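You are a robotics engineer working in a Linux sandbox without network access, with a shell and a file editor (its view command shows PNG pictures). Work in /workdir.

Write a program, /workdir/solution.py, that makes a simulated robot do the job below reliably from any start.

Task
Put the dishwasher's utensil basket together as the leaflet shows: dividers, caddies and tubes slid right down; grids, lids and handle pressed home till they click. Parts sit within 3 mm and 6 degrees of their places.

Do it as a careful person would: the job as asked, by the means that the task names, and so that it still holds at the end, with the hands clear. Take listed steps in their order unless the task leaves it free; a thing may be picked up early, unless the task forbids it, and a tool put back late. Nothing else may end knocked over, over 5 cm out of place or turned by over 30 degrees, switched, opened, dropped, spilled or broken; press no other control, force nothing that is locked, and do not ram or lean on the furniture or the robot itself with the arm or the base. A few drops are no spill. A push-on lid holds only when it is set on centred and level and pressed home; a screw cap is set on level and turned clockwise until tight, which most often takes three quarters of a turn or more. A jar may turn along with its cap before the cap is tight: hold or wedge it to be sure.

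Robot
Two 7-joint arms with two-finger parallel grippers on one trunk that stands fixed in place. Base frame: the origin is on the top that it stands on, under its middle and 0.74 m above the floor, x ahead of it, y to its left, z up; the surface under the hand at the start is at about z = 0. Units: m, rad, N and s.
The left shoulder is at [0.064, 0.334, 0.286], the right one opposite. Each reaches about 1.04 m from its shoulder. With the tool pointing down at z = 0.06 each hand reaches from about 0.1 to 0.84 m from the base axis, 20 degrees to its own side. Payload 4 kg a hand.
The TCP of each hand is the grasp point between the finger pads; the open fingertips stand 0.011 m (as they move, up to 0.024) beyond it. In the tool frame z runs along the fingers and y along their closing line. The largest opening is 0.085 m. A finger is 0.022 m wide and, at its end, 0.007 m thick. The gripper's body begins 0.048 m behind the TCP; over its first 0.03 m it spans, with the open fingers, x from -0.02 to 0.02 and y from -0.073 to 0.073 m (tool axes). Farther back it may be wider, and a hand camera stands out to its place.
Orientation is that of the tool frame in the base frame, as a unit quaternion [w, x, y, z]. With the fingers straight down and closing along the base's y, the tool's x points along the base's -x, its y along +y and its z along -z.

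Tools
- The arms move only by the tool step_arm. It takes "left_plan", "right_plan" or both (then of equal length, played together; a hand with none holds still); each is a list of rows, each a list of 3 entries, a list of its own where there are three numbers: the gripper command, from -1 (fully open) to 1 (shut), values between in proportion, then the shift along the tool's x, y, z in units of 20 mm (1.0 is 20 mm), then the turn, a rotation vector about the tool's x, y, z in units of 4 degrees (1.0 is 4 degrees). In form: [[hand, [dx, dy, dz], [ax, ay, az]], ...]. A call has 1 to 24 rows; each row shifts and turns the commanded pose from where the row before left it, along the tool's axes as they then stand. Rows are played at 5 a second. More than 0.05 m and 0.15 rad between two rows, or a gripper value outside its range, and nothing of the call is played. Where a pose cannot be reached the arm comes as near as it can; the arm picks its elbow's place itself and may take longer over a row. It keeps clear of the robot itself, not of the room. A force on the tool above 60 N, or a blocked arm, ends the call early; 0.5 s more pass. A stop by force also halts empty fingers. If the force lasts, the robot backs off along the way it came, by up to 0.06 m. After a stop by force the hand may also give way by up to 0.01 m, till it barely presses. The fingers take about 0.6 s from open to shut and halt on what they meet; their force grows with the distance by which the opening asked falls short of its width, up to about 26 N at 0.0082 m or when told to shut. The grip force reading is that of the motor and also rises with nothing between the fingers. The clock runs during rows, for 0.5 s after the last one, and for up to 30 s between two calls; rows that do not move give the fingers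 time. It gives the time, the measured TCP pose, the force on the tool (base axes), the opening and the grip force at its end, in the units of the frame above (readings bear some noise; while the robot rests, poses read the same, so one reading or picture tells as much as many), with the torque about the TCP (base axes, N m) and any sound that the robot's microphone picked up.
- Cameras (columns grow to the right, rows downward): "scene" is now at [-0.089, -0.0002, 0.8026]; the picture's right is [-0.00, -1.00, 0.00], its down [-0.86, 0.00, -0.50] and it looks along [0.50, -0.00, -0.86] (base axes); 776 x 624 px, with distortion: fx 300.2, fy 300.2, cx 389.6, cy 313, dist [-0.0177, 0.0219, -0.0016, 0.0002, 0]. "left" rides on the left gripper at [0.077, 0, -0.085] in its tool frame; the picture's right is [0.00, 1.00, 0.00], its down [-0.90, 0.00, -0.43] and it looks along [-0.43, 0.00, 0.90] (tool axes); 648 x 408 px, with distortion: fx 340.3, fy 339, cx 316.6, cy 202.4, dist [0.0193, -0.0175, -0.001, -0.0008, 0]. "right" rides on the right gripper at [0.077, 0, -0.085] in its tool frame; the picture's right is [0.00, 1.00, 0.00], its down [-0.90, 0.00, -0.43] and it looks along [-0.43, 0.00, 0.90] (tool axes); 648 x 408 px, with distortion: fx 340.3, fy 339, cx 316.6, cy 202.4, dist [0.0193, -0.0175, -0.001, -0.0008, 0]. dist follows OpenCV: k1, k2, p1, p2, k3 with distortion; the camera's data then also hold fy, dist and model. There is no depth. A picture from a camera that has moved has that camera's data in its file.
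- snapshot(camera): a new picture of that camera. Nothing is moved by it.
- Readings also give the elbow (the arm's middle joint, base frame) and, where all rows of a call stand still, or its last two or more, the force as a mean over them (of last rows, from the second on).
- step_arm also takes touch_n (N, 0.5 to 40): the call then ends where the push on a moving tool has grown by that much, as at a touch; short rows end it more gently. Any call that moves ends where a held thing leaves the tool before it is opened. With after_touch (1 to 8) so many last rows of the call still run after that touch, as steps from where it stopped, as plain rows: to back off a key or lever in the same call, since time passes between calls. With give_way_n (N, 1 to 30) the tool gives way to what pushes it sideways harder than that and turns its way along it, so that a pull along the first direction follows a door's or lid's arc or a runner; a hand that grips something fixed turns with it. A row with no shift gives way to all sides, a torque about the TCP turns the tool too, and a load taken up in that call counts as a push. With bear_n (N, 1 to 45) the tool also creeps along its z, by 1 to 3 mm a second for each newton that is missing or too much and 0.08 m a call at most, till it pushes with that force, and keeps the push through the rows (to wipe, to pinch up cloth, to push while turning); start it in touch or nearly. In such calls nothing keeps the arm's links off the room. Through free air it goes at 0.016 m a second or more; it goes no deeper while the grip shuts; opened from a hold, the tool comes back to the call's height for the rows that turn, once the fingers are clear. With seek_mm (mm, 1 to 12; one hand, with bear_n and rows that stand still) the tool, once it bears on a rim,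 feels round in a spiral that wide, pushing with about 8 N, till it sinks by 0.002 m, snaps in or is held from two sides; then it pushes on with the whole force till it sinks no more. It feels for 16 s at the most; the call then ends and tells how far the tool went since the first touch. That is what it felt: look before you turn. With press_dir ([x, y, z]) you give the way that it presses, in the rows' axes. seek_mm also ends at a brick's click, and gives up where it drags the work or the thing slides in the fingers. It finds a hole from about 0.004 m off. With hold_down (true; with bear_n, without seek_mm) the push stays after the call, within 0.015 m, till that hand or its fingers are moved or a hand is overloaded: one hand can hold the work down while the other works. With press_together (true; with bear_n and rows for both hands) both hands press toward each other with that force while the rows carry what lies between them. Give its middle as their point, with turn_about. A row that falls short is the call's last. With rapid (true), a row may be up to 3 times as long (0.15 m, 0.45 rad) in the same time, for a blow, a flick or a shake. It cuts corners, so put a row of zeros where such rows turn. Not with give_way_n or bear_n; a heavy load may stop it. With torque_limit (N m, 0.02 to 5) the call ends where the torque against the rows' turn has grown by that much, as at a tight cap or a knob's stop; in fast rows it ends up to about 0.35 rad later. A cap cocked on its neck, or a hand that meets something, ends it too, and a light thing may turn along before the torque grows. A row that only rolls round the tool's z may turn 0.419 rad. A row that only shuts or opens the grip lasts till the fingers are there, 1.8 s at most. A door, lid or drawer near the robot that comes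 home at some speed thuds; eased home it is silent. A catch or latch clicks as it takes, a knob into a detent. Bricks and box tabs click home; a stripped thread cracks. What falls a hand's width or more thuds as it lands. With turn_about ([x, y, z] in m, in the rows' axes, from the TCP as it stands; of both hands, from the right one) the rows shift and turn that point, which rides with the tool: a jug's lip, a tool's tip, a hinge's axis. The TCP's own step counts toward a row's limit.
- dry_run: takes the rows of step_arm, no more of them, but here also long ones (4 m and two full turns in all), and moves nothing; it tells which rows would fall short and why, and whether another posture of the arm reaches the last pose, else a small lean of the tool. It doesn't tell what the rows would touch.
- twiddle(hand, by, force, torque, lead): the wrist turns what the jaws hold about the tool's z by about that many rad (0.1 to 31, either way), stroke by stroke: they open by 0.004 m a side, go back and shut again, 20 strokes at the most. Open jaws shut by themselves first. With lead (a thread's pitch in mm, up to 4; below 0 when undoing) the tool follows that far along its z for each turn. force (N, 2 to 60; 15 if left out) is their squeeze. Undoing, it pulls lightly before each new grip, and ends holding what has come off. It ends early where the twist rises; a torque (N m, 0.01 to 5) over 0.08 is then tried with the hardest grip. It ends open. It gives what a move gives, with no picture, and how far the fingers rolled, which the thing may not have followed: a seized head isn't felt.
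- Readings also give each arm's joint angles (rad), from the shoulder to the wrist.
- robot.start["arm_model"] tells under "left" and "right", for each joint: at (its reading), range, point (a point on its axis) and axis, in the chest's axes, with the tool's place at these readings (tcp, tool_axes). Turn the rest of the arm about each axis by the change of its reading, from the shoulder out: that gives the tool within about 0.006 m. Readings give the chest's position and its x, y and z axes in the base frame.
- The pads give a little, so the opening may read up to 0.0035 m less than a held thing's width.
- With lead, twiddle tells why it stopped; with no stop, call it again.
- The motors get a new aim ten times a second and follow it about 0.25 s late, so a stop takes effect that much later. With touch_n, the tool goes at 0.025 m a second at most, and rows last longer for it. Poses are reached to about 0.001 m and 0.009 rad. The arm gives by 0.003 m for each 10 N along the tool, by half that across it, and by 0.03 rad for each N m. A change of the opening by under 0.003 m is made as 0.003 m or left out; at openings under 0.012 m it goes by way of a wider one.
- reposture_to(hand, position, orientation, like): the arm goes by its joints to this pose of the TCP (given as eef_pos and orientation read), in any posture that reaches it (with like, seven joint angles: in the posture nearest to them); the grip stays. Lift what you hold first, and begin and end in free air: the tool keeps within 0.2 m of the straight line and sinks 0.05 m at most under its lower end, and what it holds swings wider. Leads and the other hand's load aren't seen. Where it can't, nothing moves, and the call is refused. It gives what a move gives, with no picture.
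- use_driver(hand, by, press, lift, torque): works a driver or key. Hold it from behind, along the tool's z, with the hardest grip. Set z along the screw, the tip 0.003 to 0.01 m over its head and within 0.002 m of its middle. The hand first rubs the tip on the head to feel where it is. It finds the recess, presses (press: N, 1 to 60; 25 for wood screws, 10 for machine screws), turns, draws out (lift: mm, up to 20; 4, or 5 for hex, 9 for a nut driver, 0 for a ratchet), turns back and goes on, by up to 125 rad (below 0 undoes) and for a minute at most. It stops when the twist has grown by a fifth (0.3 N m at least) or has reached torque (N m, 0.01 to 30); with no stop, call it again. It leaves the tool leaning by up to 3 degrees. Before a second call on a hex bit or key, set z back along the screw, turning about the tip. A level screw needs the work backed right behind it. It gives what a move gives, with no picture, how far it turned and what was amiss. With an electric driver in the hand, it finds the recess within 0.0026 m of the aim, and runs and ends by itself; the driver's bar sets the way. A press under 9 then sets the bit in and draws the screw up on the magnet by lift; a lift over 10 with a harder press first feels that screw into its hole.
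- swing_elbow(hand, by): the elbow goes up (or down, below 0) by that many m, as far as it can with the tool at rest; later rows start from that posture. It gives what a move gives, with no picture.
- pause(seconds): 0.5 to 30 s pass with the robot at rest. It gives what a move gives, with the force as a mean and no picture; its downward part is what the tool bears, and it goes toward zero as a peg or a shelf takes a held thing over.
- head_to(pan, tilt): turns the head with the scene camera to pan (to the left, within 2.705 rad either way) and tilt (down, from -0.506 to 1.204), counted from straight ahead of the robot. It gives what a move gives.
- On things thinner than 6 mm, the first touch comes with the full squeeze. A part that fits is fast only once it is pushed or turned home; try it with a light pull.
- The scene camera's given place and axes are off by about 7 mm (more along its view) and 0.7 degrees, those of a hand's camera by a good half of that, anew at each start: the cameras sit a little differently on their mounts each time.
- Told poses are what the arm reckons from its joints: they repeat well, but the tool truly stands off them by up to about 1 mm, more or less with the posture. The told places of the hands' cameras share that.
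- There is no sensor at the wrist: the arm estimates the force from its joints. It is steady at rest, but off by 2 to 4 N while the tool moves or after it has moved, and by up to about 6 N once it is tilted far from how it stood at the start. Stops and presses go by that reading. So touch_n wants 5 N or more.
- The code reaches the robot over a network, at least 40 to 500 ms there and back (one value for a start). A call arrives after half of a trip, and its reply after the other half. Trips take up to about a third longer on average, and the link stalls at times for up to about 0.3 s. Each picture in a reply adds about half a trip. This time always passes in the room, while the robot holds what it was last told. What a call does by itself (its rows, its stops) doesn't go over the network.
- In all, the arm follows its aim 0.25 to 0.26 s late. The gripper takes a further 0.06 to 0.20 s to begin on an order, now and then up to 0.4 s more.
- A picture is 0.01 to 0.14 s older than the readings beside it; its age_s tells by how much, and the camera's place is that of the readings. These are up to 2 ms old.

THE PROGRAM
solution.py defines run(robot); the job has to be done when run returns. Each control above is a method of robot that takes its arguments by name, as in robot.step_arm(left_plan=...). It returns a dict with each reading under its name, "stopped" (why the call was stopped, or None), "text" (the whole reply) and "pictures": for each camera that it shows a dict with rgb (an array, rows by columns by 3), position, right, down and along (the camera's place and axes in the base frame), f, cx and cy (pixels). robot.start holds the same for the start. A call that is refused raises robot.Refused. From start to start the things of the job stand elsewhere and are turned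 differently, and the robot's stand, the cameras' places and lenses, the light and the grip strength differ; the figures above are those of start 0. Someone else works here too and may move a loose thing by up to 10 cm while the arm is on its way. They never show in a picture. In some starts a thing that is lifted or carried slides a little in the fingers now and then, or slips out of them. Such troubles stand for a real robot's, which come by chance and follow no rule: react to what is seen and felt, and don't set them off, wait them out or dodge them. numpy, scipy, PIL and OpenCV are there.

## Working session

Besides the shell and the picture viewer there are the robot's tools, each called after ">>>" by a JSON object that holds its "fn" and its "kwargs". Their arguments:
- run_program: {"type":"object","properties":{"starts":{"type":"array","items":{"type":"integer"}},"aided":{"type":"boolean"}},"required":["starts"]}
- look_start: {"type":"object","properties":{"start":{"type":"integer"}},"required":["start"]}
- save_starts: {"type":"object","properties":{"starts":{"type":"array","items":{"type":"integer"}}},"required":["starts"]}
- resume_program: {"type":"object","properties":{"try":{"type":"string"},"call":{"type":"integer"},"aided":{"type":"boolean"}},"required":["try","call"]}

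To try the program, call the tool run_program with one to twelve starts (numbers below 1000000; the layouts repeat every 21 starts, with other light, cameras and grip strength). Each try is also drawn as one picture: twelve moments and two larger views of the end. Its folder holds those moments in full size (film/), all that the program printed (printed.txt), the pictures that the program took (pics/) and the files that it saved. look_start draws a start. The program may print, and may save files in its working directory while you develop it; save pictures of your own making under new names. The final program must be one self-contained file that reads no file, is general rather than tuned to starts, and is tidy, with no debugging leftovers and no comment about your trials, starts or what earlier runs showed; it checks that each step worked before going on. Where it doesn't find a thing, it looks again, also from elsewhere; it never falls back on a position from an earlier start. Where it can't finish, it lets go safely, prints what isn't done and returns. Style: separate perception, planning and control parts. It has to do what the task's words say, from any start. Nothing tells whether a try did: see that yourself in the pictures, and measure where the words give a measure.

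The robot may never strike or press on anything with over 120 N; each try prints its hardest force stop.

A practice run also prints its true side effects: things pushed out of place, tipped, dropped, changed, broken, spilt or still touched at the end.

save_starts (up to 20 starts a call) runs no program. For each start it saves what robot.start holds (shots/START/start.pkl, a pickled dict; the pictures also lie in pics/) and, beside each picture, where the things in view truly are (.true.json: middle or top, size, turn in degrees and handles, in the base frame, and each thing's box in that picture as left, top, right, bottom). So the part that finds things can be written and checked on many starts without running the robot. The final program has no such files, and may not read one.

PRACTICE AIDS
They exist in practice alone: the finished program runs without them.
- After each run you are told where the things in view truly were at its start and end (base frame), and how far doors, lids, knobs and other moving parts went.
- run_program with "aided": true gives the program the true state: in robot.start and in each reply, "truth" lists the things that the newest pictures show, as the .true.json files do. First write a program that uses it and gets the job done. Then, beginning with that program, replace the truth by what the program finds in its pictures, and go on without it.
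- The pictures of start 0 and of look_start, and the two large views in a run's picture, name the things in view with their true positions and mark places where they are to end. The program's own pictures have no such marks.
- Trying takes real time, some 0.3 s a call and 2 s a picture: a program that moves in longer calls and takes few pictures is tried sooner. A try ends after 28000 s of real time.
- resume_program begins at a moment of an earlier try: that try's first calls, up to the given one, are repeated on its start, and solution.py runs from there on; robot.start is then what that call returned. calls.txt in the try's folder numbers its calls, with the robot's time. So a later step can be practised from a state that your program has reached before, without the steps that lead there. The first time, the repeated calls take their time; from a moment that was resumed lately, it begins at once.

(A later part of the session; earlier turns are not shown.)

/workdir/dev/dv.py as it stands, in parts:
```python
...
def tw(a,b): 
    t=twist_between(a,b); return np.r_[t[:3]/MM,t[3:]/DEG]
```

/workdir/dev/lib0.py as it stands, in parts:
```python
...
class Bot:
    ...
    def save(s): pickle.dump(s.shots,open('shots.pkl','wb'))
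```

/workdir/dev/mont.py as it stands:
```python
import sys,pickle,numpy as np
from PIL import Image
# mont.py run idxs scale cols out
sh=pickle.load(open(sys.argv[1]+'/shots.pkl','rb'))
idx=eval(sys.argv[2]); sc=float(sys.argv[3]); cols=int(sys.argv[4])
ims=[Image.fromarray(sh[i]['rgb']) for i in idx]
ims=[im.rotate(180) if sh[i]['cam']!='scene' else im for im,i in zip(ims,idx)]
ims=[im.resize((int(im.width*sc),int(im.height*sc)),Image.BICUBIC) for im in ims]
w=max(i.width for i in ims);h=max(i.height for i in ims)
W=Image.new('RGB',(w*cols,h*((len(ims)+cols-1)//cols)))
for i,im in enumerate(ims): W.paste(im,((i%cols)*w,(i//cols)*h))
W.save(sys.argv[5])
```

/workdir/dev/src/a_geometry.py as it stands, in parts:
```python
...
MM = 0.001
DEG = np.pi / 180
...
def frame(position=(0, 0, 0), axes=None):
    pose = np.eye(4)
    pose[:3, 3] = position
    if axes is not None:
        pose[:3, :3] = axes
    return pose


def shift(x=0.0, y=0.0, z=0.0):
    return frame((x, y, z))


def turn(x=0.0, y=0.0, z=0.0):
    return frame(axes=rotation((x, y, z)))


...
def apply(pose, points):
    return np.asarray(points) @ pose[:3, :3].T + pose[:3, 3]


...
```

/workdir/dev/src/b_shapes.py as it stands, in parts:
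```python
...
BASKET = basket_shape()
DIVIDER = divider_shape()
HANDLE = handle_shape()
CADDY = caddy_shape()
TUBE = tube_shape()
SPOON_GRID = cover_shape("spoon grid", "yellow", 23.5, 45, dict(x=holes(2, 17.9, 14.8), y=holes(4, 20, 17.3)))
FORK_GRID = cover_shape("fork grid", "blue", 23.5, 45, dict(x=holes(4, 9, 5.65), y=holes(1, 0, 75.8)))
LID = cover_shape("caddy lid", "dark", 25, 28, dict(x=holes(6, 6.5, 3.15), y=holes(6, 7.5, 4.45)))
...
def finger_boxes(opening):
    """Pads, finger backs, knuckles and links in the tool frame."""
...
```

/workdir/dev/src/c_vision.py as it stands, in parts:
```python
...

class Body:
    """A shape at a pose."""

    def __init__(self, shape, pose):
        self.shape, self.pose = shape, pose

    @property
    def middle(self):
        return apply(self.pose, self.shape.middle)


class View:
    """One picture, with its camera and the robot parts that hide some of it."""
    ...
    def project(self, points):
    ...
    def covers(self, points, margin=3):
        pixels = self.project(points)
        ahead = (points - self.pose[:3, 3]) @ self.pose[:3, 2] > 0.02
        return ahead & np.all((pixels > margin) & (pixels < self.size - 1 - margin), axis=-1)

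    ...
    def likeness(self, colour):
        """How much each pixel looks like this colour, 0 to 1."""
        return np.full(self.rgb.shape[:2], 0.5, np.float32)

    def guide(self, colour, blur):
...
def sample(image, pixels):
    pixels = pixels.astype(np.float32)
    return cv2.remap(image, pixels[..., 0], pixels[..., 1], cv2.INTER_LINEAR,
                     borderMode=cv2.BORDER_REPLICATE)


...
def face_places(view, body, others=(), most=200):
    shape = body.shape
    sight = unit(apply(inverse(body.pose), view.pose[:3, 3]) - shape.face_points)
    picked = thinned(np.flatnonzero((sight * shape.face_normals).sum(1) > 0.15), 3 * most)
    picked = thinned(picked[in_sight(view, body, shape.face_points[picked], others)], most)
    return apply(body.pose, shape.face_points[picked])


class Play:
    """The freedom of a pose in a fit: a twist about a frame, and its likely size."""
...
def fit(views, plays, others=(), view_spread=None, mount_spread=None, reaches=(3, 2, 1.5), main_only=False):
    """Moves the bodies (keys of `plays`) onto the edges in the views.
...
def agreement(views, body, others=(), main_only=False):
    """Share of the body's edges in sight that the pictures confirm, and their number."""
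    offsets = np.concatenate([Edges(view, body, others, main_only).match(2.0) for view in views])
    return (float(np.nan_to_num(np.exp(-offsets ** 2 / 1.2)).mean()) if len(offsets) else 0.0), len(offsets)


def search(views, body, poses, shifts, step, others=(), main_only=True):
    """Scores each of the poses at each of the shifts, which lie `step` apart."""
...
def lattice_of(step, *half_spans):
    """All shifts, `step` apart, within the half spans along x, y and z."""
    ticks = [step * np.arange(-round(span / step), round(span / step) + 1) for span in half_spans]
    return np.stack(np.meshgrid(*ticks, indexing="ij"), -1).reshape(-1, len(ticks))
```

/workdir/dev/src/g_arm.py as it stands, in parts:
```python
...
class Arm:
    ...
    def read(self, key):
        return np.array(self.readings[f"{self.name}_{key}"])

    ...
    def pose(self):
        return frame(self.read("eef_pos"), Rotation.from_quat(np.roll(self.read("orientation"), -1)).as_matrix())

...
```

```bash
cd /workdir; ls runs runs/010_start1; python3 -c "
import json
t=json.load(open('shots/0/pics/000_scene.true.json')) if 0 else None
import glob
print(glob.glob('shots/0/*'),glob.glob('shots/0/pics/*'))
"; head -c 3000 view/t1.txt
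```

```text
runs:
002_start2
003_start0
004_start0
005_start0
006_start0
007_start0
008_start0
009_start0
010_start1
010_start10
010_start12
010_start13
010_start15
010_start17
010_start2
010_start4
010_start7
010_start9

runs/010_start1:
calls.txt
film
film.png
pics
printed.txt
shots.pkl
solution.py
['shots/0/start.pkl', 'shots/0/pics'] ['shots/0/pics/000_scene.png', 'shots/0/pics/000_left.json', 'shots/0/pics/000_left.png', 'shots/0/pics/000_scene.json', 'shots/0/pics/000_scene.true.json', 'shots/0/pics/000_right.true.json', 'shots/0/pics/000_right.png', 'shots/0/pics/000_left.true.json', 'shots/0/pics/000_right.json']
--- 0
   basket divider [0.413, 0.401, 0.052] [0.003, 0.083, 0.096] -99.0 0 [0.004, 0.1]
   basket divider [0.401, 0.327, 0.052] [0.003, 0.083, 0.096] -99.0 0 [0.004, 0.1]
   basket handle [0.388, 0.252, 0.082] [0.01, 0.083, 0.156] -99.0 1 [0.004, 0.16]
   caddy lid [0.36, -0.28, 0.017] [0.05, 0.056, 0.026] -90.0 0 [0.004, 0.03]
   caddy lid [0.36, -0.358, 0.017] [0.05, 0.056, 0.026] -90.0 0 [0.004, 0.03]
   chopstick tube [0.456, -0.24, 0.044] [0.031, 0.024, 0.08] -180.0 0 [0.004, 0.084]
   chopstick tube [0.456, -0.32, 0.044] [0.031, 0.024, 0.08] -180.0 0 [0.004, 0.084]
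   fork grid [0.245, -0.202, 0.017] [0.047, 0.09, 0.026] -90.0 0 [0.004, 0.03]
   fork grid [0.245, -0.358, 0.017] [0.047, 0.09, 0.026] -90.0 0 [0.004, 0.03]
   grid tray [0.34, -0.28, 0.006] [0.24, 0.32, 0.012] -90.0 0 [0.0, 0.012]
   side caddy [0.273, 0.426, 0.039] [0.057, 0.056, 0.07] -96.0 0 [0.004, 0.074]
   side caddy [0.285, 0.279, 0.039] [0.057, 0.056, 0.07] 145.0 0 [0.004, 0.074]
   spoon grid [0.245, -0.28, 0.017] [0.047, 0.09, 0.026] -90.0 0 [0.004, 0.03]
   spoon grid [0.37, -0.202, 0.017] [0.047, 0.09, 0.026] -90.0 0 [0.004, 0.03]
   utensil basket [0.424, 0.058, 0.05] [0.218, 0.097, 0.1] -107.0 0 [0.0, 0.1]
   utensil basket leaflet [0.64, 0.035, 0.133] [0.42, 0.193, 0.265] -90.0 0 [0.0, 0.265]
--- 1
   basket divider [0.4, 0.475, 0.052] [0.003, 0.083, 0.096] -90.0 0 [0.004, 0.1]
   basket divider [0.4, 0.4, 0.052] [0.003, 0.083, 0.096] -90.0 0 [0.004, 0.1]
   basket handle [0.4, 0.324, 0.082] [0.01, 0.083, 0.156] -90.0 1 [0.004, 0.16]
   caddy lid [0.36, -0.23, 0.017] [0.05, 0.056, 0.026] -90.0 0 [0.004, 0.03]
   caddy lid [0.36, -0.308, 0.017] [0.05, 0.056, 0.026] -90.0 0 [0.004, 0.03]
   chopstick tube [0.456, -0.19, 0.044] [0.031, 0.024, 0.08] -180.0 0 [0.004, 0.084]
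   chopstick tube [0.456, -0.27, 0.044] [0.031, 0.024, 0.08] -180.0 0 [0.004, 0.084]
   fork grid [0.245, -0.152, 0.017] [0.047, 0.09, 0.026] -90.0 0 [0.004, 0.03]
   fork grid [0.245, -0.308, 0.017] [0.047, 0.09, 0.026] -90.0 0 [0.004, 0.03]
   grid tray [0.34, -0.23, 0.006] [0.24, 0.32, 0.012] -90.0 0 [0.0, 0.012]
   side caddy [0.277, 0.484, 0.039] [0.057, 0.056, 0.07] -168.0 0 [0.004, 0.074]
   side caddy [0.246, 0.329, 0.039] [0.057, 0.056, 0.07] 176.0 0 [0.004, 0.074]
   spoon grid [0.148, -0.248, 0.013] [0.047, 0.09, 0.026] 175.0 0 [0.0, 0.026]
   spoon grid [0.37, -0.152, 0.017] [0.047, 0.09, 0.026] -90.0 0 [0.004, 0.03]
   utensil basket [0.448, 0.058, 0.05] [0.218, 0.097, 0.1] -92.0 0 [0.0, 0.1]
   utensil basket leaflet [0.626, 0.105, 0.133] [0.42, 0.193, 0.265] -87.0 0 [0.0, 0.265]
--- 2
   basket divider [0.424, 0.438, 0.052] [0.003, 0.083, 0.096] -91.0 0 [0.004, 0.1]
   basket divider [0.423, 0.363, 0.052] [0.003, 0.083, 0.096] -91.0 0 [0.004, 0.1]
   basket handle [0.422, 0.287, 0.082] [0.01, 0.083, 0.156] -91.0 1 [0.004, 0.16]
   caddy lid [0.36, -0.23, 0.017] [0.05, 0.056, 0.026] -90.0 0 [0.004, 0.03]
   caddy lid [0.36, -0.308, 0.017] [0.05, 0.056, 0.026] -90.0 0 [0.004, 0.03]
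  
```

```bash
cd /workdir/dev; python3 mont.py ../runs/010_start1 "range(1,9)" 0.6 3 ../view/a.png; python3 mont.py ../runs/010_start1 "[19,20,21]" 1 2 ../view/b.png; cat ../view/t1.txt | awk '/---/{print} /grid |lid|tube|caddy|divider|handle/{ if ($0 ~ /\[0.0,/ || $0 !~ / 0 \[/) print}' | grep -v tray | grep -v "handle.* 1 \[" | head -80
```

```text
--- 0
--- 1
   spoon grid [0.148, -0.248, 0.013] [0.047, 0.09, 0.026] 175.0 0 [0.0, 0.026]
--- 2
--- 3
--- 4
   fork grid [0.177, -0.102, 0.017] [0.047, 0.09, 0.026] -74.0 5 [0.0, 0.034]
--- 5
   fork grid [0.143, -0.153, 0.013] [0.047, 0.09, 0.026] 164.0 0 [0.0, 0.026]
--- 6
--- 7
   spoon grid [0.145, -0.208, 0.016] [0.047, 0.09, 0.026] -96.0 4 [0.0, 0.032]
--- 8
--- 9
--- 10
   fork grid [0.081, -0.12, 0.013] [0.047, 0.09, 0.026] 11.0 0 [0.0, 0.026]
--- 11
--- 12
--- 13
   side caddy [0.182, 0.612, 0.035] [0.057, 0.056, 0.07] 161.0 0 [0.0, 0.07]
   spoon grid [0.178, -0.215, 0.017] [0.047, 0.09, 0.026] 82.0 5 [0.0, 0.034]
--- 14
--- 15
   fork grid [0.146, -0.11, 0.015] [0.047, 0.09, 0.026] -83.0 3 [0.0, 0.031]
--- 16
   side caddy [0.277, 0.627, 0.035] [0.057, 0.056, 0.07] 11.0 0 [0.0, 0.07]
   spoon grid [0.172, -0.178, 0.016] [0.047, 0.09, 0.026] -74.0 4 [0.0, 0.033]
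--- 17
--- 18
--- 19
arm_model {'left': {'at': [0.7566, 0.54891, 0.07802, 0.89762, -0.04241, 1.69506, 2.44643], 'range': [[-3.05433, 3.05433], [-2.19911, 2.19911], [-3.05433, 3.05433], [0.03491, 2.53073], [-3.05433, 3.05433], [-2.04204, 2.04204], [-3.05433, 3.05433]], 'point': [[0.06, 0.33, -0.1283], [0.0637, 0.3339, 0.0], [0.1479, 0.2632, 0.1795], [0.2236, 0.183, 0.3587], [0.3784, 0.0456, 0.3846], [0.459, -0.0218, 0.3979], [0.4589, -0.0223, 0.2304]], 'axis': [[0.0, 0.0, -1.0], [0.6864, 0.7272, 0.0], [0.3794, -0.3581, 0.8531], [0.6359, 0.7707, 0.0407], [0.762, -0.6354, 0.1252], [0.6405, 0.7679, -0.0013], [0.0002, -0.0019, -1.0]], 'slides': [False, False, False, False, False, False, False], 'tcp': [0.459, -0.0225, 0.0884], 'tool_axes': [[-1.0, 0.0, -0.0002], [0.0, 1.0, -0.0019], [0.0002, -0.0019, -1.0]]}, 'right': {'at': [0.73059, 0.4297, 1.46503, 1.79559, -0.44227, 1.32209, -2.30209], 'range': [[-3.05433, 3.05433], [-2.19911, 2.19911], [-3.05433, 3.05433], [0.03491, 2.53073], [-3.05433, 3.05433], [-2.04204, 2.04204], [-3.05433, 3.05433]], 'point': [[0.06, -0.33, -0.1283], [0.0636, -0.334, 0.0], [0.1331, -0.2803, 0.1913], [0.2022, -0.2175, 0.3799], [0.341, -0.3635, 0.3261], [0.4097, -0.4398, 0.3001], [0.41, -0.4397, 0.1326]], 'axis': [[0.0, 0.0, 1.0], [-0.6673, 0.7448, 0.0], [-0.3102, -0.278, -0.9091], [0.6029, 0.6819, -0.4142], [-0.6474, 0.7216, 0.2455], [0.7445, 0.6677, 0.0007], [-0.001, 0.0001, 1.0]], 'slides': [False, False, False, False, False, False, False], 'tcp': [0.4101, -0.4397, -0.0094], 'tool_axes': [[-1.0, 0.0001, -0.001], [0.0001, 1.0, -0.0001], [0.001, -0.0001, -1.0]]}}
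```

View /workdir/view/a.png

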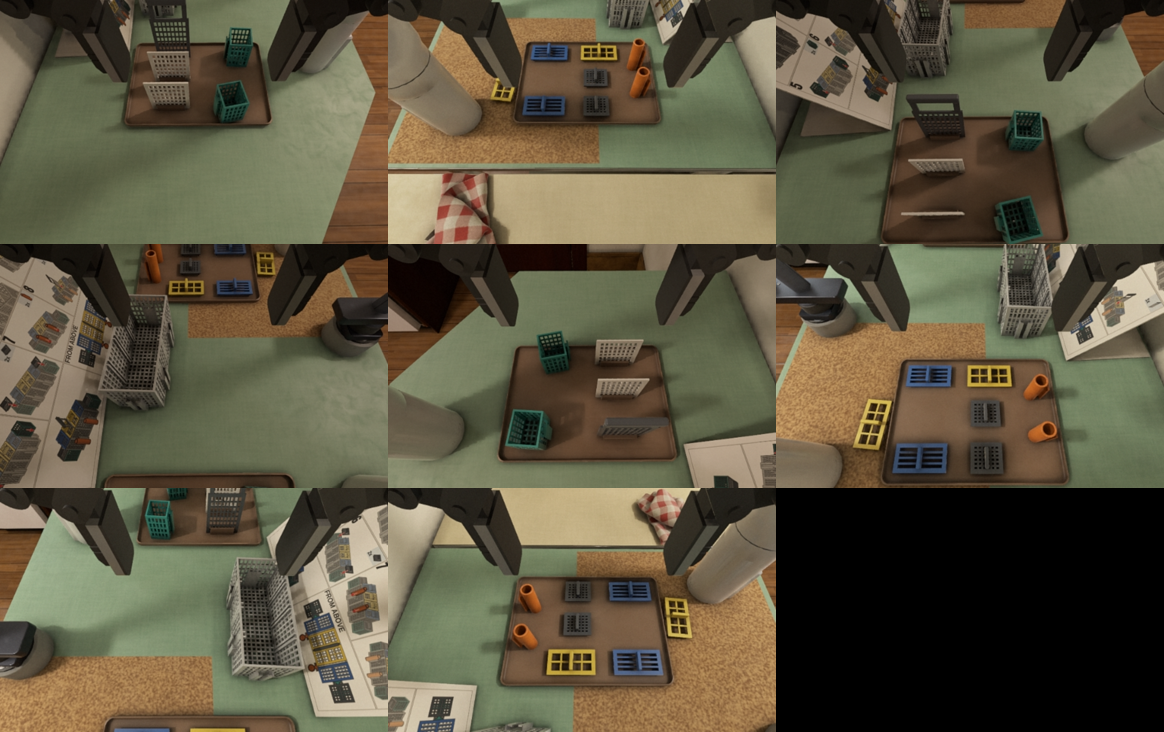

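View /workdir/view/b.png

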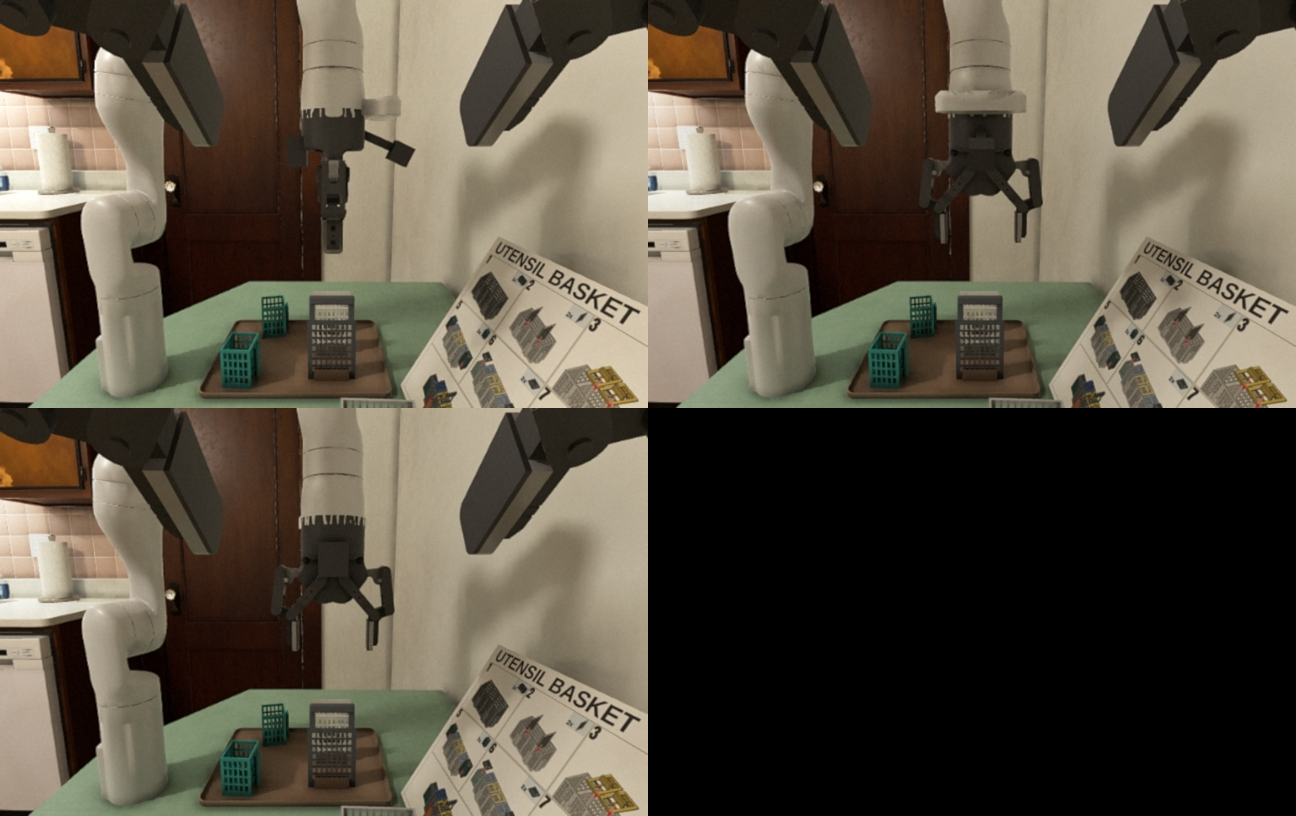

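View /workdir/shots/9/pics/000_scene.png

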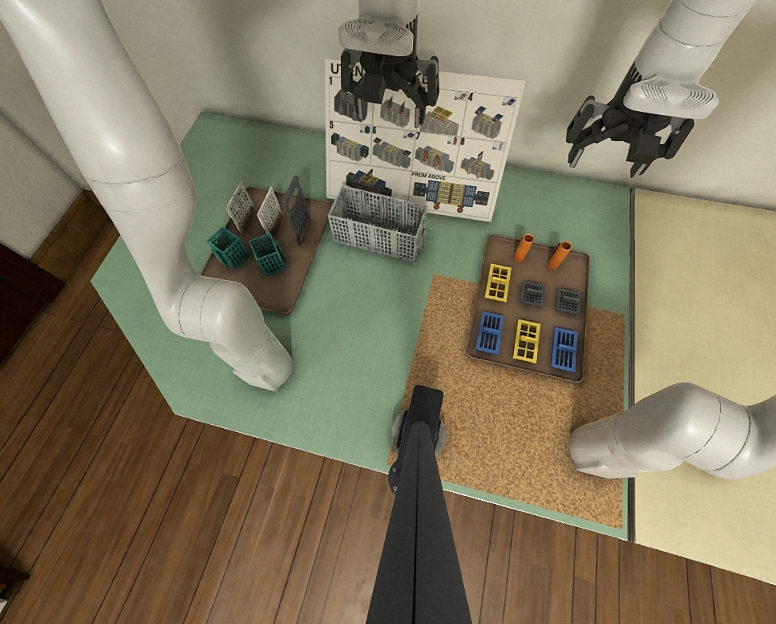

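```bash
cd /workdir/dev; cat > t5.py <<'E'
from dv import *
sh=pickle.load(open('../runs/010_start1/shots.pkl','rb'))
DOWN=turn(y=np.pi)
ims=[]
for i,yaw in ((19,180),(20,90),(21,270)):
    v=View(sh[i]); T=shift(.4,.2,.3)@turn(z=yaw*DEG)@DOWN
    sc=4; im=cv2.resize(v.rgb,None,fx=sc,fy=sc,interpolation=cv2.INTER_CUBIC); im=np.clip(255*(im/255.)**0.6,0,255).astype(np.uint8)
    P=lambda p: tuple(np.round((v.project(apply(T,np.array(p)*MM))+.5)*sc-.5).astype(int))
    for a in range(-100,101,20):
        pa=(a,0) if yaw==180 else (0,a)
        cv2.line(im,P((*pa,-240)),P((*pa,20)),(255,0,0) if a==0 else (0,255,255),1)
    for z in range(-240,21,20):
        cv2.line(im,P((-100,0,z) if yaw==180 else (0,-100,z)),P((100,0,z) if yaw==180 else (0,100,z)),(255,0,0) if z%100==0 else (0,255,255),1)
    c=np.array(P((0,0,-110))); ims.append(im[c[1]-520:c[1]+520,c[0]-400:c[0]+400][::-1,::-1])
    print(ims[-1].shape)
h=min(i.shape[0] for i in ims)
Image.fromarray(np.hstack([i[:h] for i in ims[:2]])).save('../view/a.png')
E
python3 t5.py
```

```text
(1040, 800, 3)
(1040, 800, 3)
(1040, 800, 3)
```

View /workdir/view/a.png

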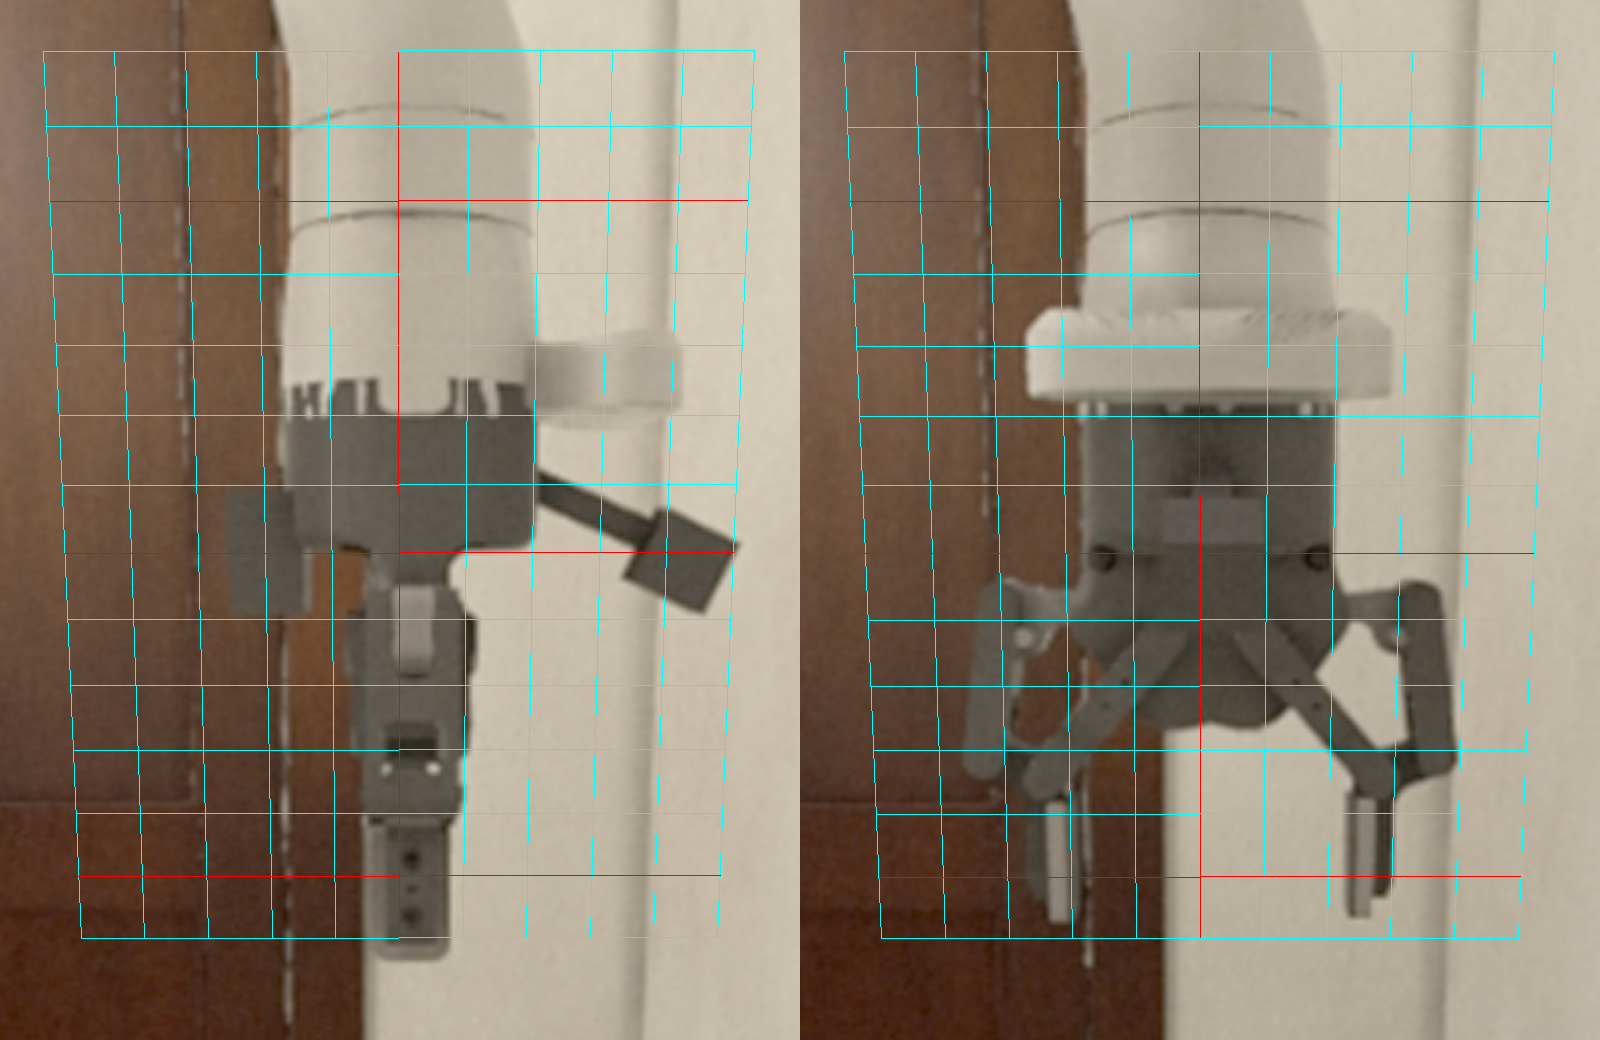

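```bash
cd /workdir/dev
cat > data.py <<'E'
from dv import *
import json,glob
SHAPES={'basket divider':DIVIDER,'basket handle':HANDLE,'caddy lid':LID,'chopstick tube':TUBE,'fork grid':FORK_GRID,'spoon grid':SPOON_GRID,'side caddy':CADDY,'utensil basket':BASKET}
STARTS=[1,2,4,7,9,10,12,13,15,17]
def true_pose(t):
    s=SHAPES[t['name']]
    return frame(t['centre'])@turn(z=t['yaw']*DEG)@frame(-s.middle)
def load(st):
    sh=pickle.load(open(f'/workdir/runs/010_start{st}/shots.pkl','rb'))
    T={}
    for s in sh:
        for t in s['truth']: T.setdefault((t['name'],tuple(np.round(t['centre'],2))),t)
    T=list(T.values())
    return sh,T
def bodies(T): return [Body(SHAPES[t['name']],true_pose(t)) for t in T if t['name'] in SHAPES]
def view_of(s,mount=np.eye(4)):
    v=View(s,mount)
    if 'tool' in s: v.tool=s['tool']; v.blinds.append((s['tool'],finger_boxes(s['opening'])))
    return v
E
cat > cal2.py <<'E'
from data import *
out={}
for st in STARTS:
    sh,T=load(st); B0=[b for b in bodies(T) if b.shape is BASKET][0].pose
    for hand in ('left','right'):
        views=[view_of(s) for s in sh if s['name']=='cal' and s['cam']==hand]
        b=Body(BASKET,B0); t0=time.time()
        sh3=lattice_of(1.5*MM,9*MM,9*MM,9*MM); tot=0
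        for v in views: tot=tot+search([v],b,[B0],-sh3@v.pose[:3,:3].T,1.5*MM)[0]
        best=sh3[tot.argmax()]
        for v in views: v.pose=v.pose@frame(best)
        M=fit(views,{b:Play(B0,[.003,.003,.0005,.0005,.0005,.02])},view_spread=[[.0004]*3+[.001]*3]*len(views),mount_spread=[.003]*3+[.01]*3,reaches=(3,3,2,1.5,1.5))
        M=frame(best)@M
        print(st,hand,tw(np.eye(4),M),tw(B0,b.pose),np.array([agreement([v],b)[0] for v in views]),round(time.time()-t0,1))
        out[st,hand]=M
pickle.dump(out,open('cal2.pkl','wb'))
E
python3 cal2.py
```

```text
1 left [ 0.66 -2.87 -5.41  0.27  0.01  0.38] [-0.31  1.58  0.11 -0.    0.01 -0.07] [0.84 0.71 0.83 0.76 0.84] 0.4
1 right [ 4.29  0.53 -1.14  0.12 -0.13 -0.08] [-0.47  0.51 -0.39 -0.01  0.01 -0.13] [0.64 0.76 0.83 0.73 0.84] 0.5
2 left [ 0.53 -0.79 -4.52 -0.05 -0.03 -0.36] [ 0.07 -0.42  0.2  -0.    0.   -0.37] [0.82 0.72 0.83 0.79 0.86] 0.5
2 right [ 3.25 -0.33  8.97  0.31  0.41  0.3 ] [-0.18 -0.14 -0.05  0.01  0.   -0.26] [0.88 0.84 0.85 0.74 0.86] 0.5
4 left [ 2.41  1.64  1.64  0.05 -0.03 -0.38] [ 1.14  0.87 -0.13  0.01 -0.   -0.35] [0.84 0.74 0.84 0.72 0.68] 0.5
4 right [-3.15  1.12 -6.11 -0.05  0.22  0.18] [ 0.24  0.53  0.18  0.01 -0.01 -0.59] [0.51 0.55 0.84 0.74 0.86] 0.5
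7 left [ 0.66 -0.48  4.84  0.07  0.2   0.31] [ 0.46 -0.94  0.16 -0.    0.   -0.12] [0.85 0.74 0.83 0.78 0.85] 0.5
7 right [ 1.16 -2.96 -1.46 -0.06 -0.08 -0.02] [ 0.68 -1.06  0.12 -0.    0.   -0.13] [0.86 0.76 0.84 0.73 0.85] 0.5
9 left [-0.54  0.44  6.69  0.14 -0.08 -0.18] [-0.32  0.82 -0.44 -0.01 -0.    0.06] [0.85 0.72 0.85 0.74 0.64] 0.4
9 right [ 4.    2.51 -4.44 -0.13 -0.05  0.1 ] [ 0.32  1.05  0.04  0.   -0.   -0.01] [0.83 0.78 0.8  0.67 0.83] 0.4
10 left [-7.94  0.76 -7.57  0.11 -0.24 -0.46] [ 1.    0.42  0.08  0.    0.01 -0.4 ] [0.84 0.72 0.84 0.74 0.85] 0.5
10 right [ 0.17 -1.72 -0.79  0.13  0.21  0.59] [ 1.16  0.02  0.03 -0.   -0.   -0.2 ] [0.86 0.75 0.84 0.76 0.85] 0.5
12 left [ 3.15 -2.67  1.7   0.15  0.18  0.43] [ 0.1   0.07 -1.11  0.    0.01 -0.34] [0.64 0.82 0.65 0.7  0.85] 0.5
12 right [-3.04  3.38 -1.38  0.06  0.13 -0.45] [-0.03 -0.1  -0.02  0.01  0.01 -0.43] [0.66 0.68 0.8  0.79 0.84] 0.5
13 left [-1.38  0.8  -4.76 -0.27  0.05  0.08] [1.01 0.15 0.22 0.   0.   0.13] [0.81 0.74 0.81 0.74 0.83] 0.5
13 right [ 0.18 -1.18  6.07  0.25  0.26  0.44] [-0.33 -0.73 -0.24  0.01  0.02  0.03] [0.61 0.55 0.84 0.67 0.83] 0.4
15 left [-0.71 -2.44 -9.22 -0.09  0.05 -0.1 ] [ 0.21  0.09 -0.43  0.   -0.02  0.32] [0.82 0.73 0.71 0.53 0.5 ] 0.4
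15 right [ 0.6   0.66  3.32 -0.09  0.2   0.06] [-0.66  1.77  0.2   0.01 -0.01  0.51] [0.84 0.76 0.81 0.71 0.81] 0.5
17 left [ 1.38 -4.23 -3.96  0.25 -0.23  0.08] [ 0.02 -0.47  0.05  0.   -0.01  0.33] [0.62 0.58 0.81 0.78 0.81] 0.4
17 right [-1.58  4.68  1.49  0.18  0.22  0.33] [-1.04 -0.12  0.1   0.   -0.    0.38] [0.84 0.75 0.8  0.8  0.82] 0.5
```

```bash
cd /workdir/dev; cat > col1.py <<'E'
from data import *
MOUNT=pickle.load(open('cal2.pkl','rb'))
rows={}
for st in STARTS:
    sh,T=load(st); Bs=bodies(T)
    for i,s in enumerate(sh[1:19],1):
        v=view_of(s,MOUNT[st,s['cam']]); img=cv2.GaussianBlur(v.rgb.astype(np.float32),(0,0),0.7)
        for b in Bs:
            if not v.covers(b.middle): continue
            if agreement([v],b,Bs)[0]<0.5: continue
            P=face_places(v,b,Bs,400)
            if len(P)<20: continue
            c=sample(img,v.project(P)[None])[0]
            rows.setdefault(b.shape.name,[]).append((st,i,s['cam'],c))
pickle.dump(rows,open('col1.pkl','wb'))
# scatter
W=1000; im=np.full((W,W,3),255,np.uint8)
col={'basket':(120,120,120),'divider':(255,0,255),'handle':(0,0,0),'caddy':(0,160,160),'tube':(255,120,0),'spoon grid':(200,200,0),'fork grid':(0,0,255),'caddy lid':(160,0,0)}
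def feat(c):
    l=np.log(c+12); return np.stack([l[...,0]-l[...,1],(l[...,0]+l[...,1])/2-l[...,2],l.mean(-1)],-1)
px=lambda f:(int(500+f[0]*450),int(650-f[1]*450))
rng=np.random.default_rng(0)
for st in STARTS:
    sh,T=load(st)
    for s in sh[1:9]:
        img=cv2.GaussianBlur(s['rgb'].astype(np.float32),(0,0),0.7).reshape(-1,3)
        for f in feat(img[rng.choice(len(img),400)]): cv2.circle(im,px(f),1,(170,220,170),-1)
for n,L in rows.items():
    F=[feat(c) for *_,c in L]
    for f in F:
        for g in f[:6]: cv2.circle(im,px(g),1,col[n],-1)
    med=np.array([np.median(f,0) for f in F]); A=np.concatenate(F)
    print(n,len(L),'median',np.median(med,0),'between',med.std(0),'within',np.mean([1.48*np.median(np.abs(f-np.median(f,0)),0) for f in F],0),'lum 5/95',np.percentile(A[:,2],[5,95]))
for k in np.arange(-1,1.1,.2): cv2.line(im,px((k,-.02)),px((k,.02)),(0,0,0)); cv2.line(im,px((-.02,k)),px((.02,k)),(0,0,0))
Image.fromarray(im).save('../view/a.png')
E
python3 col1.py
```

```text
divider 77 median [0.04 0.15 4.78] between [0.05 0.06 0.17] within [0.02 0.01 0.13] lum 5/95 [3.79 5.05]
caddy 104 median [-0.52 -0.11  3.98] between [0.08 0.07 0.16] within [0.14 0.08 0.32] lum 5/95 [3.33 4.57]
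handle 51 median [0.03 0.1  4.05] between [0.04 0.06 0.13] within [0.05 0.05 0.14] lum 5/95 [3.64 4.45]
tube 104 median [0.54 0.95 4.27] between [0.05 0.09 0.17] within [0.07 0.19 0.34] lum 5/95 [3.47 4.78]
caddy lid 117 median [0.02 0.06 4.27] between [0.04 0.06 0.13] within [0.02 0.03 0.17] lum 5/95 [3.73 4.53]
fork grid 126 median [-0.22 -0.39  4.46] between [0.06 0.09 0.2 ] within [0.06 0.08 0.27] lum 5/95 [3.81 4.84]
spoon grid 128 median [0.13 0.8  4.83] between [0.03 0.07 0.13] within [0.02 0.08 0.18] lum 5/95 [4.08 5.09]
basket 115 median [0.01 0.1  4.48] between [0.04 0.06 0.12] within [0.01 0.02 0.3 ] lum 5/95 [3.93 5.04]
```

View /workdir/view/a.png

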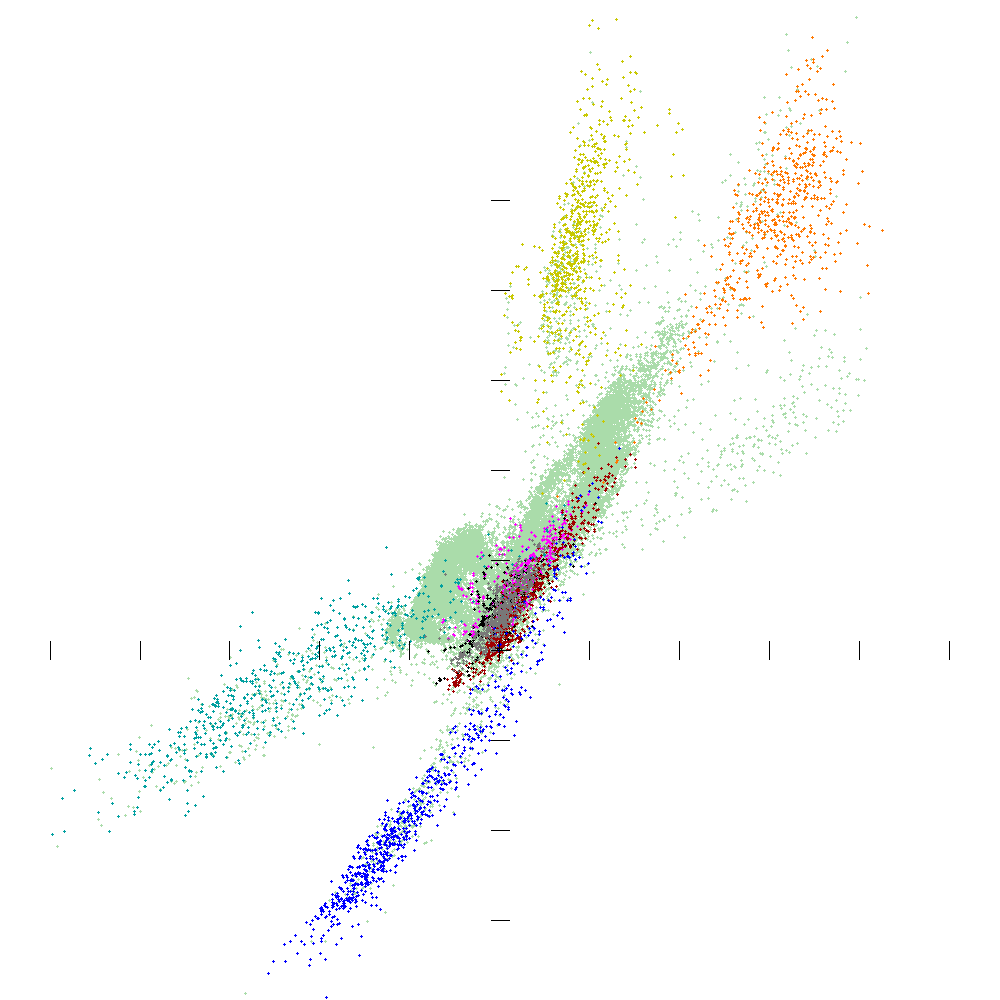

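```bash
cd /workdir/dev; cat > col2.py <<'E'
from data import *
rows=pickle.load(open('col1.pkl','rb'))
def feat(c,o=10):
    l=np.log(c+o); return np.stack([l[...,0]-l[...,1],(l[...,0]+l[...,1])/2-l[...,2],l.mean(-1)],-1)
SH={st:load(st)[0] for st in STARTS}
from functools import cache
@cache
def white(st,i,mode):
    s=SH[st][i]; img=cv2.GaussianBlur(s['rgb'].astype(np.float32),(0,0),1.5)
    if mode==0: return np.ones(3)
    if mode==1:
        v=view_of(s); P=np.array([[x,y*(s['opening']/2+d),z] for x in (0.011,) for y in(-1,1) for d in (.003,.006,.009) for z in (-.02,-.015,-.01,-.005,0)])
        c=sample(img,v.project(apply(s['tool'],P))[None])[0]; m=np.median(c,0); return m/m.mean()
    c=img[::4,::4].reshape(-1,3); c=c[c.min(1)>25]; f=feat(c,0); m=np.array([0.02,0.1])
    for k in range(8):
        d=f[:,:2]-m; u=d@[0.53,0.85]; w=d@[0.85,-0.53]
        wt=np.exp(-0.5*((u/0.05)**2+(w/0.025)**2)); m=(f[:,:2]*wt[:,None]).sum(0)/wt.sum()
    g=np.exp([m[0]/2,-m[0]/2,-m[1]]); return g/g.mean()
for mode in (0,1,2):
  print(mode)
  for n,L in rows.items():
    F=[feat(c/white(st,i,mode)) for st,i,_,c in L]
    med=np.array([np.median(f,0) for f in F])
    print(' ',n,'median',np.median(med,0),'between',np.round(med.std(0),3)*10)
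for st in STARTS[:4]: print([np.round(feat(100*white(st,i,1))[:2],2).tolist() for i in range(1,19,2)])
E
python3 col2.py
```

```text
0
  divider median [0.04 0.15 4.76] between [0.51 0.61 1.69]
  caddy median [-0.55 -0.12  3.94] between [0.87 0.7  1.63]
  handle median [0.03 0.1  4.01] between [0.42 0.6  1.4 ]
  tube median [0.55 0.99 4.23] between [0.54 0.94 1.74]
  caddy lid median [0.02 0.06 4.24] between [0.44 0.62 1.3 ]
  fork grid median [-0.22 -0.4   4.43] between [0.66 0.91 2.  ]
  spoon grid median [0.13 0.81 4.81] between [0.35 0.7  1.3 ]
  basket median [0.01 0.1  4.46] between [0.41 0.58 1.22]
1
  divider median [-0.01 -0.03  4.77] between [0.5  0.4  1.68]
  caddy median [-0.57 -0.27  3.95] between [0.93 0.61 1.64]
  handle median [-0.01 -0.04  4.01] between [0.48 0.46 1.39]
  tube median [0.51 0.84 4.23] between [0.42 0.85 1.75]
  caddy lid median [-0.01 -0.1   4.24] between [0.33 0.54 1.28]
  fork grid median [-0.24 -0.55  4.44] between [0.59 0.82 1.99]
  spoon grid median [0.1  0.63 4.81] between [0.41 0.73 1.3 ]
  basket median [-0.03 -0.07  4.46] between [0.36 0.54 1.2 ]
2
  divider median [0.01 0.01 4.77] between [0.24 0.19 1.68]
  caddy median [-0.57 -0.24  3.94] between [0.77 0.48 1.63]
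  handle median [-0.   -0.01  4.01] between [0.24 0.25 1.4 ]
  tube median [0.51 0.85 4.23] between [0.32 0.75 1.76]
  caddy lid median [-0.02 -0.06  4.24] between [0.19 0.6  1.3 ]
  fork grid median [-0.24 -0.52  4.44] between [0.51 0.89 2.  ]
  spoon grid median [0.1  0.67 4.81] between [0.17 0.61 1.31]
  basket median [-0.02 -0.02  4.46] between [0.11 0.2  1.21]
[[0.07000000029802322, 0.25999999046325684], [0.20000000298023224, 0.550000011920929], [0.05000000074505806, 0.23000000417232513], [0.05000000074505806, 0.1899999976158142], [0.05999999865889549, 0.17000000178813934], [0.05000000074505806, 0.20000000298023224], [0.07999999821186066, 0.17000000178813934], [0.14000000059604645, 0.27000001072883606], [0.23999999463558197, 0.4300000071525574]]
[[0.12999999523162842, 0.25], [0.07999999821186066, 0.23000000417232513], [0.18000000715255737, 0.2800000011920929], [0.029999999329447746, 0.17000000178813934], [0.009999999776482582, 0.12999999523162842], [-0.019999999552965164, 0.10999999940395355], [0.03999999910593033, 0.1599999964237213], [0.10000000149011612, 0.25999999046325684], [0.05000000074505806, 0.20999999344348907]]
[[0.03999999910593033, 0.14000000059604645], [0.019999999552965164, 0.12999999523162842], [0.029999999329447746, 0.15000000596046448], [0.09000000357627869, 0.15000000596046448], [0.05999999865889549, 0.14000000059604645], [0.05999999865889549, 0.20000000298023224], [0.09000000357627869, 0.15000000596046448], [0.07000000029802322, 0.23000000417232513], [0.029999999329447746, 0.14000000059604645]]
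[[0.07000000029802322, 0.11999999731779099], [0.029999999329447746, 0.10000000149011612], [-0.019999999552965164, 0.12999999523162842], [0.009999999776482582, 0.12999999523162842], [-0.0, 0.23000000417232513], [0.029999999329447746, 0.12999999523162842], [-0.05000000074505806, 0.10999999940395355], [0.07000000029802322, 0.1899999976158142], [-0.029999999329447746, 0.10999999940395355]]
```

```bash
cd /workdir/dev; python3 - <<'E'
import re
p='src/c_vision.py'; s=open(p).read()
s=s.replace('''class Body:
    """A shape at a pose."""
''','''# Spans of hue (degrees), saturation and brightness, all from the logarithms of red, green and blue.
COLOURS = {
    "yellow": ((70, 100), (0.38, 9), (0, 9)),
    "orange": ((45, 70), (0.66, 9), (0, 9)),
    "teal": ((180, 222), (0.27, 9), (0, 9)),
    "blue": ((224, 275), (0.2, 9), (0, 9)),
    "brown": ((30, 75), (0.14, 0.6), (3.2, 4.55)),
    "white": ((-99, 459), (-1, 0.09), (4.35, 9)),
    "grey": ((-99, 459), (-1, 0.08), (3.6, 9)),
    "dark": ((-99, 459), (-1, 0.11), (3.3, 4.6)),
}


def colour_map(rgb):
    """Hue, saturation and brightness of each pixel, after taking out the colour cast."""
    def chroma(logs):
        return logs[..., 0] - logs[..., 1] + 1j * (logs[..., :2].mean(-1) - logs[..., 2])

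    smooth = cv2.GaussianBlur(rgb.astype(np.float32), (0, 0), 0.8)
    pixels = cv2.GaussianBlur(smooth, (0, 0), 1.3)[::4, ::4].reshape(-1, 3)
    tints, cast = chroma(np.log(pixels[pixels.min(1) > 25])), 0.02 + 0.1j
    for _ in range(8):
        warm = (tints - cast) / (0.53 + 0.85j)
        weights = np.exp(-0.5 * ((warm.real / 0.05) ** 2 + (warm.imag / 0.025) ** 2))
        cast += weights @ (tints - cast) / (weights.sum() + 1)
    gains = np.exp([cast.real / 2, -cast.real / 2, -cast.imag])
    logs = np.log(smooth / (gains / gains.mean()) + 10)
    return np.degrees(np.angle(chroma(logs))) % 360, np.abs(chroma(logs)), logs.mean(-1)


class Body:
    """A shape at a pose."""
''')
s=s.replace('''        return np.full(self.rgb.shape[:2], 0.5, np.float32)
''','''        if "colours" not in self.cache:
            self.cache["colours"] = colour_map(self.rgb)
        if colour not in self.cache:
            shares = [0.5 + 0.5 * np.tanh(np.minimum(values - low, high - values) / softness)
                      for values, (low, high), softness
                      in zip(self.cache["colours"], COLOURS[colour], (5, 0.04, 0.15))]
            self.cache[colour] = np.prod(shares, axis=0).astype(np.float32)
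        return self.cache[colour]
''')
open(p,'w').write(s)
E
cat > col3.py <<'E'
from data import *
ims=[]
for st,i in ((1,2),(4,3),(9,6),(15,5),(13,1),(10,7)):
    s=load(st)[0][i]; v=view_of(s); t0=time.time()
    L=lambda c:v.likeness(c)
    a=np.dstack([L('orange')+L('yellow')+.4*L('brown'),L('yellow')+L('teal')+.2*L('brown'),L('blue')+L('teal')]); b=np.dstack([L('white'),L('grey')*.6,L('dark')])
    ims.append(np.hstack([x[::-1,::-1] for x in (v.rgb,(np.clip(a,0,1)*255).astype(np.uint8),(b*255).astype(np.uint8))])); print(time.time()-t0)
im=np.vstack(ims); Image.fromarray(im).resize((im.shape[1]*6//10,im.shape[0]*6//10)).save('../view/a.png')
E
python3 col3.py
```

```text
0.03636455535888672
0.028882741928100586
0.02911853790283203
0.029419898986816406
0.02879476547241211
0.030375242233276367
```

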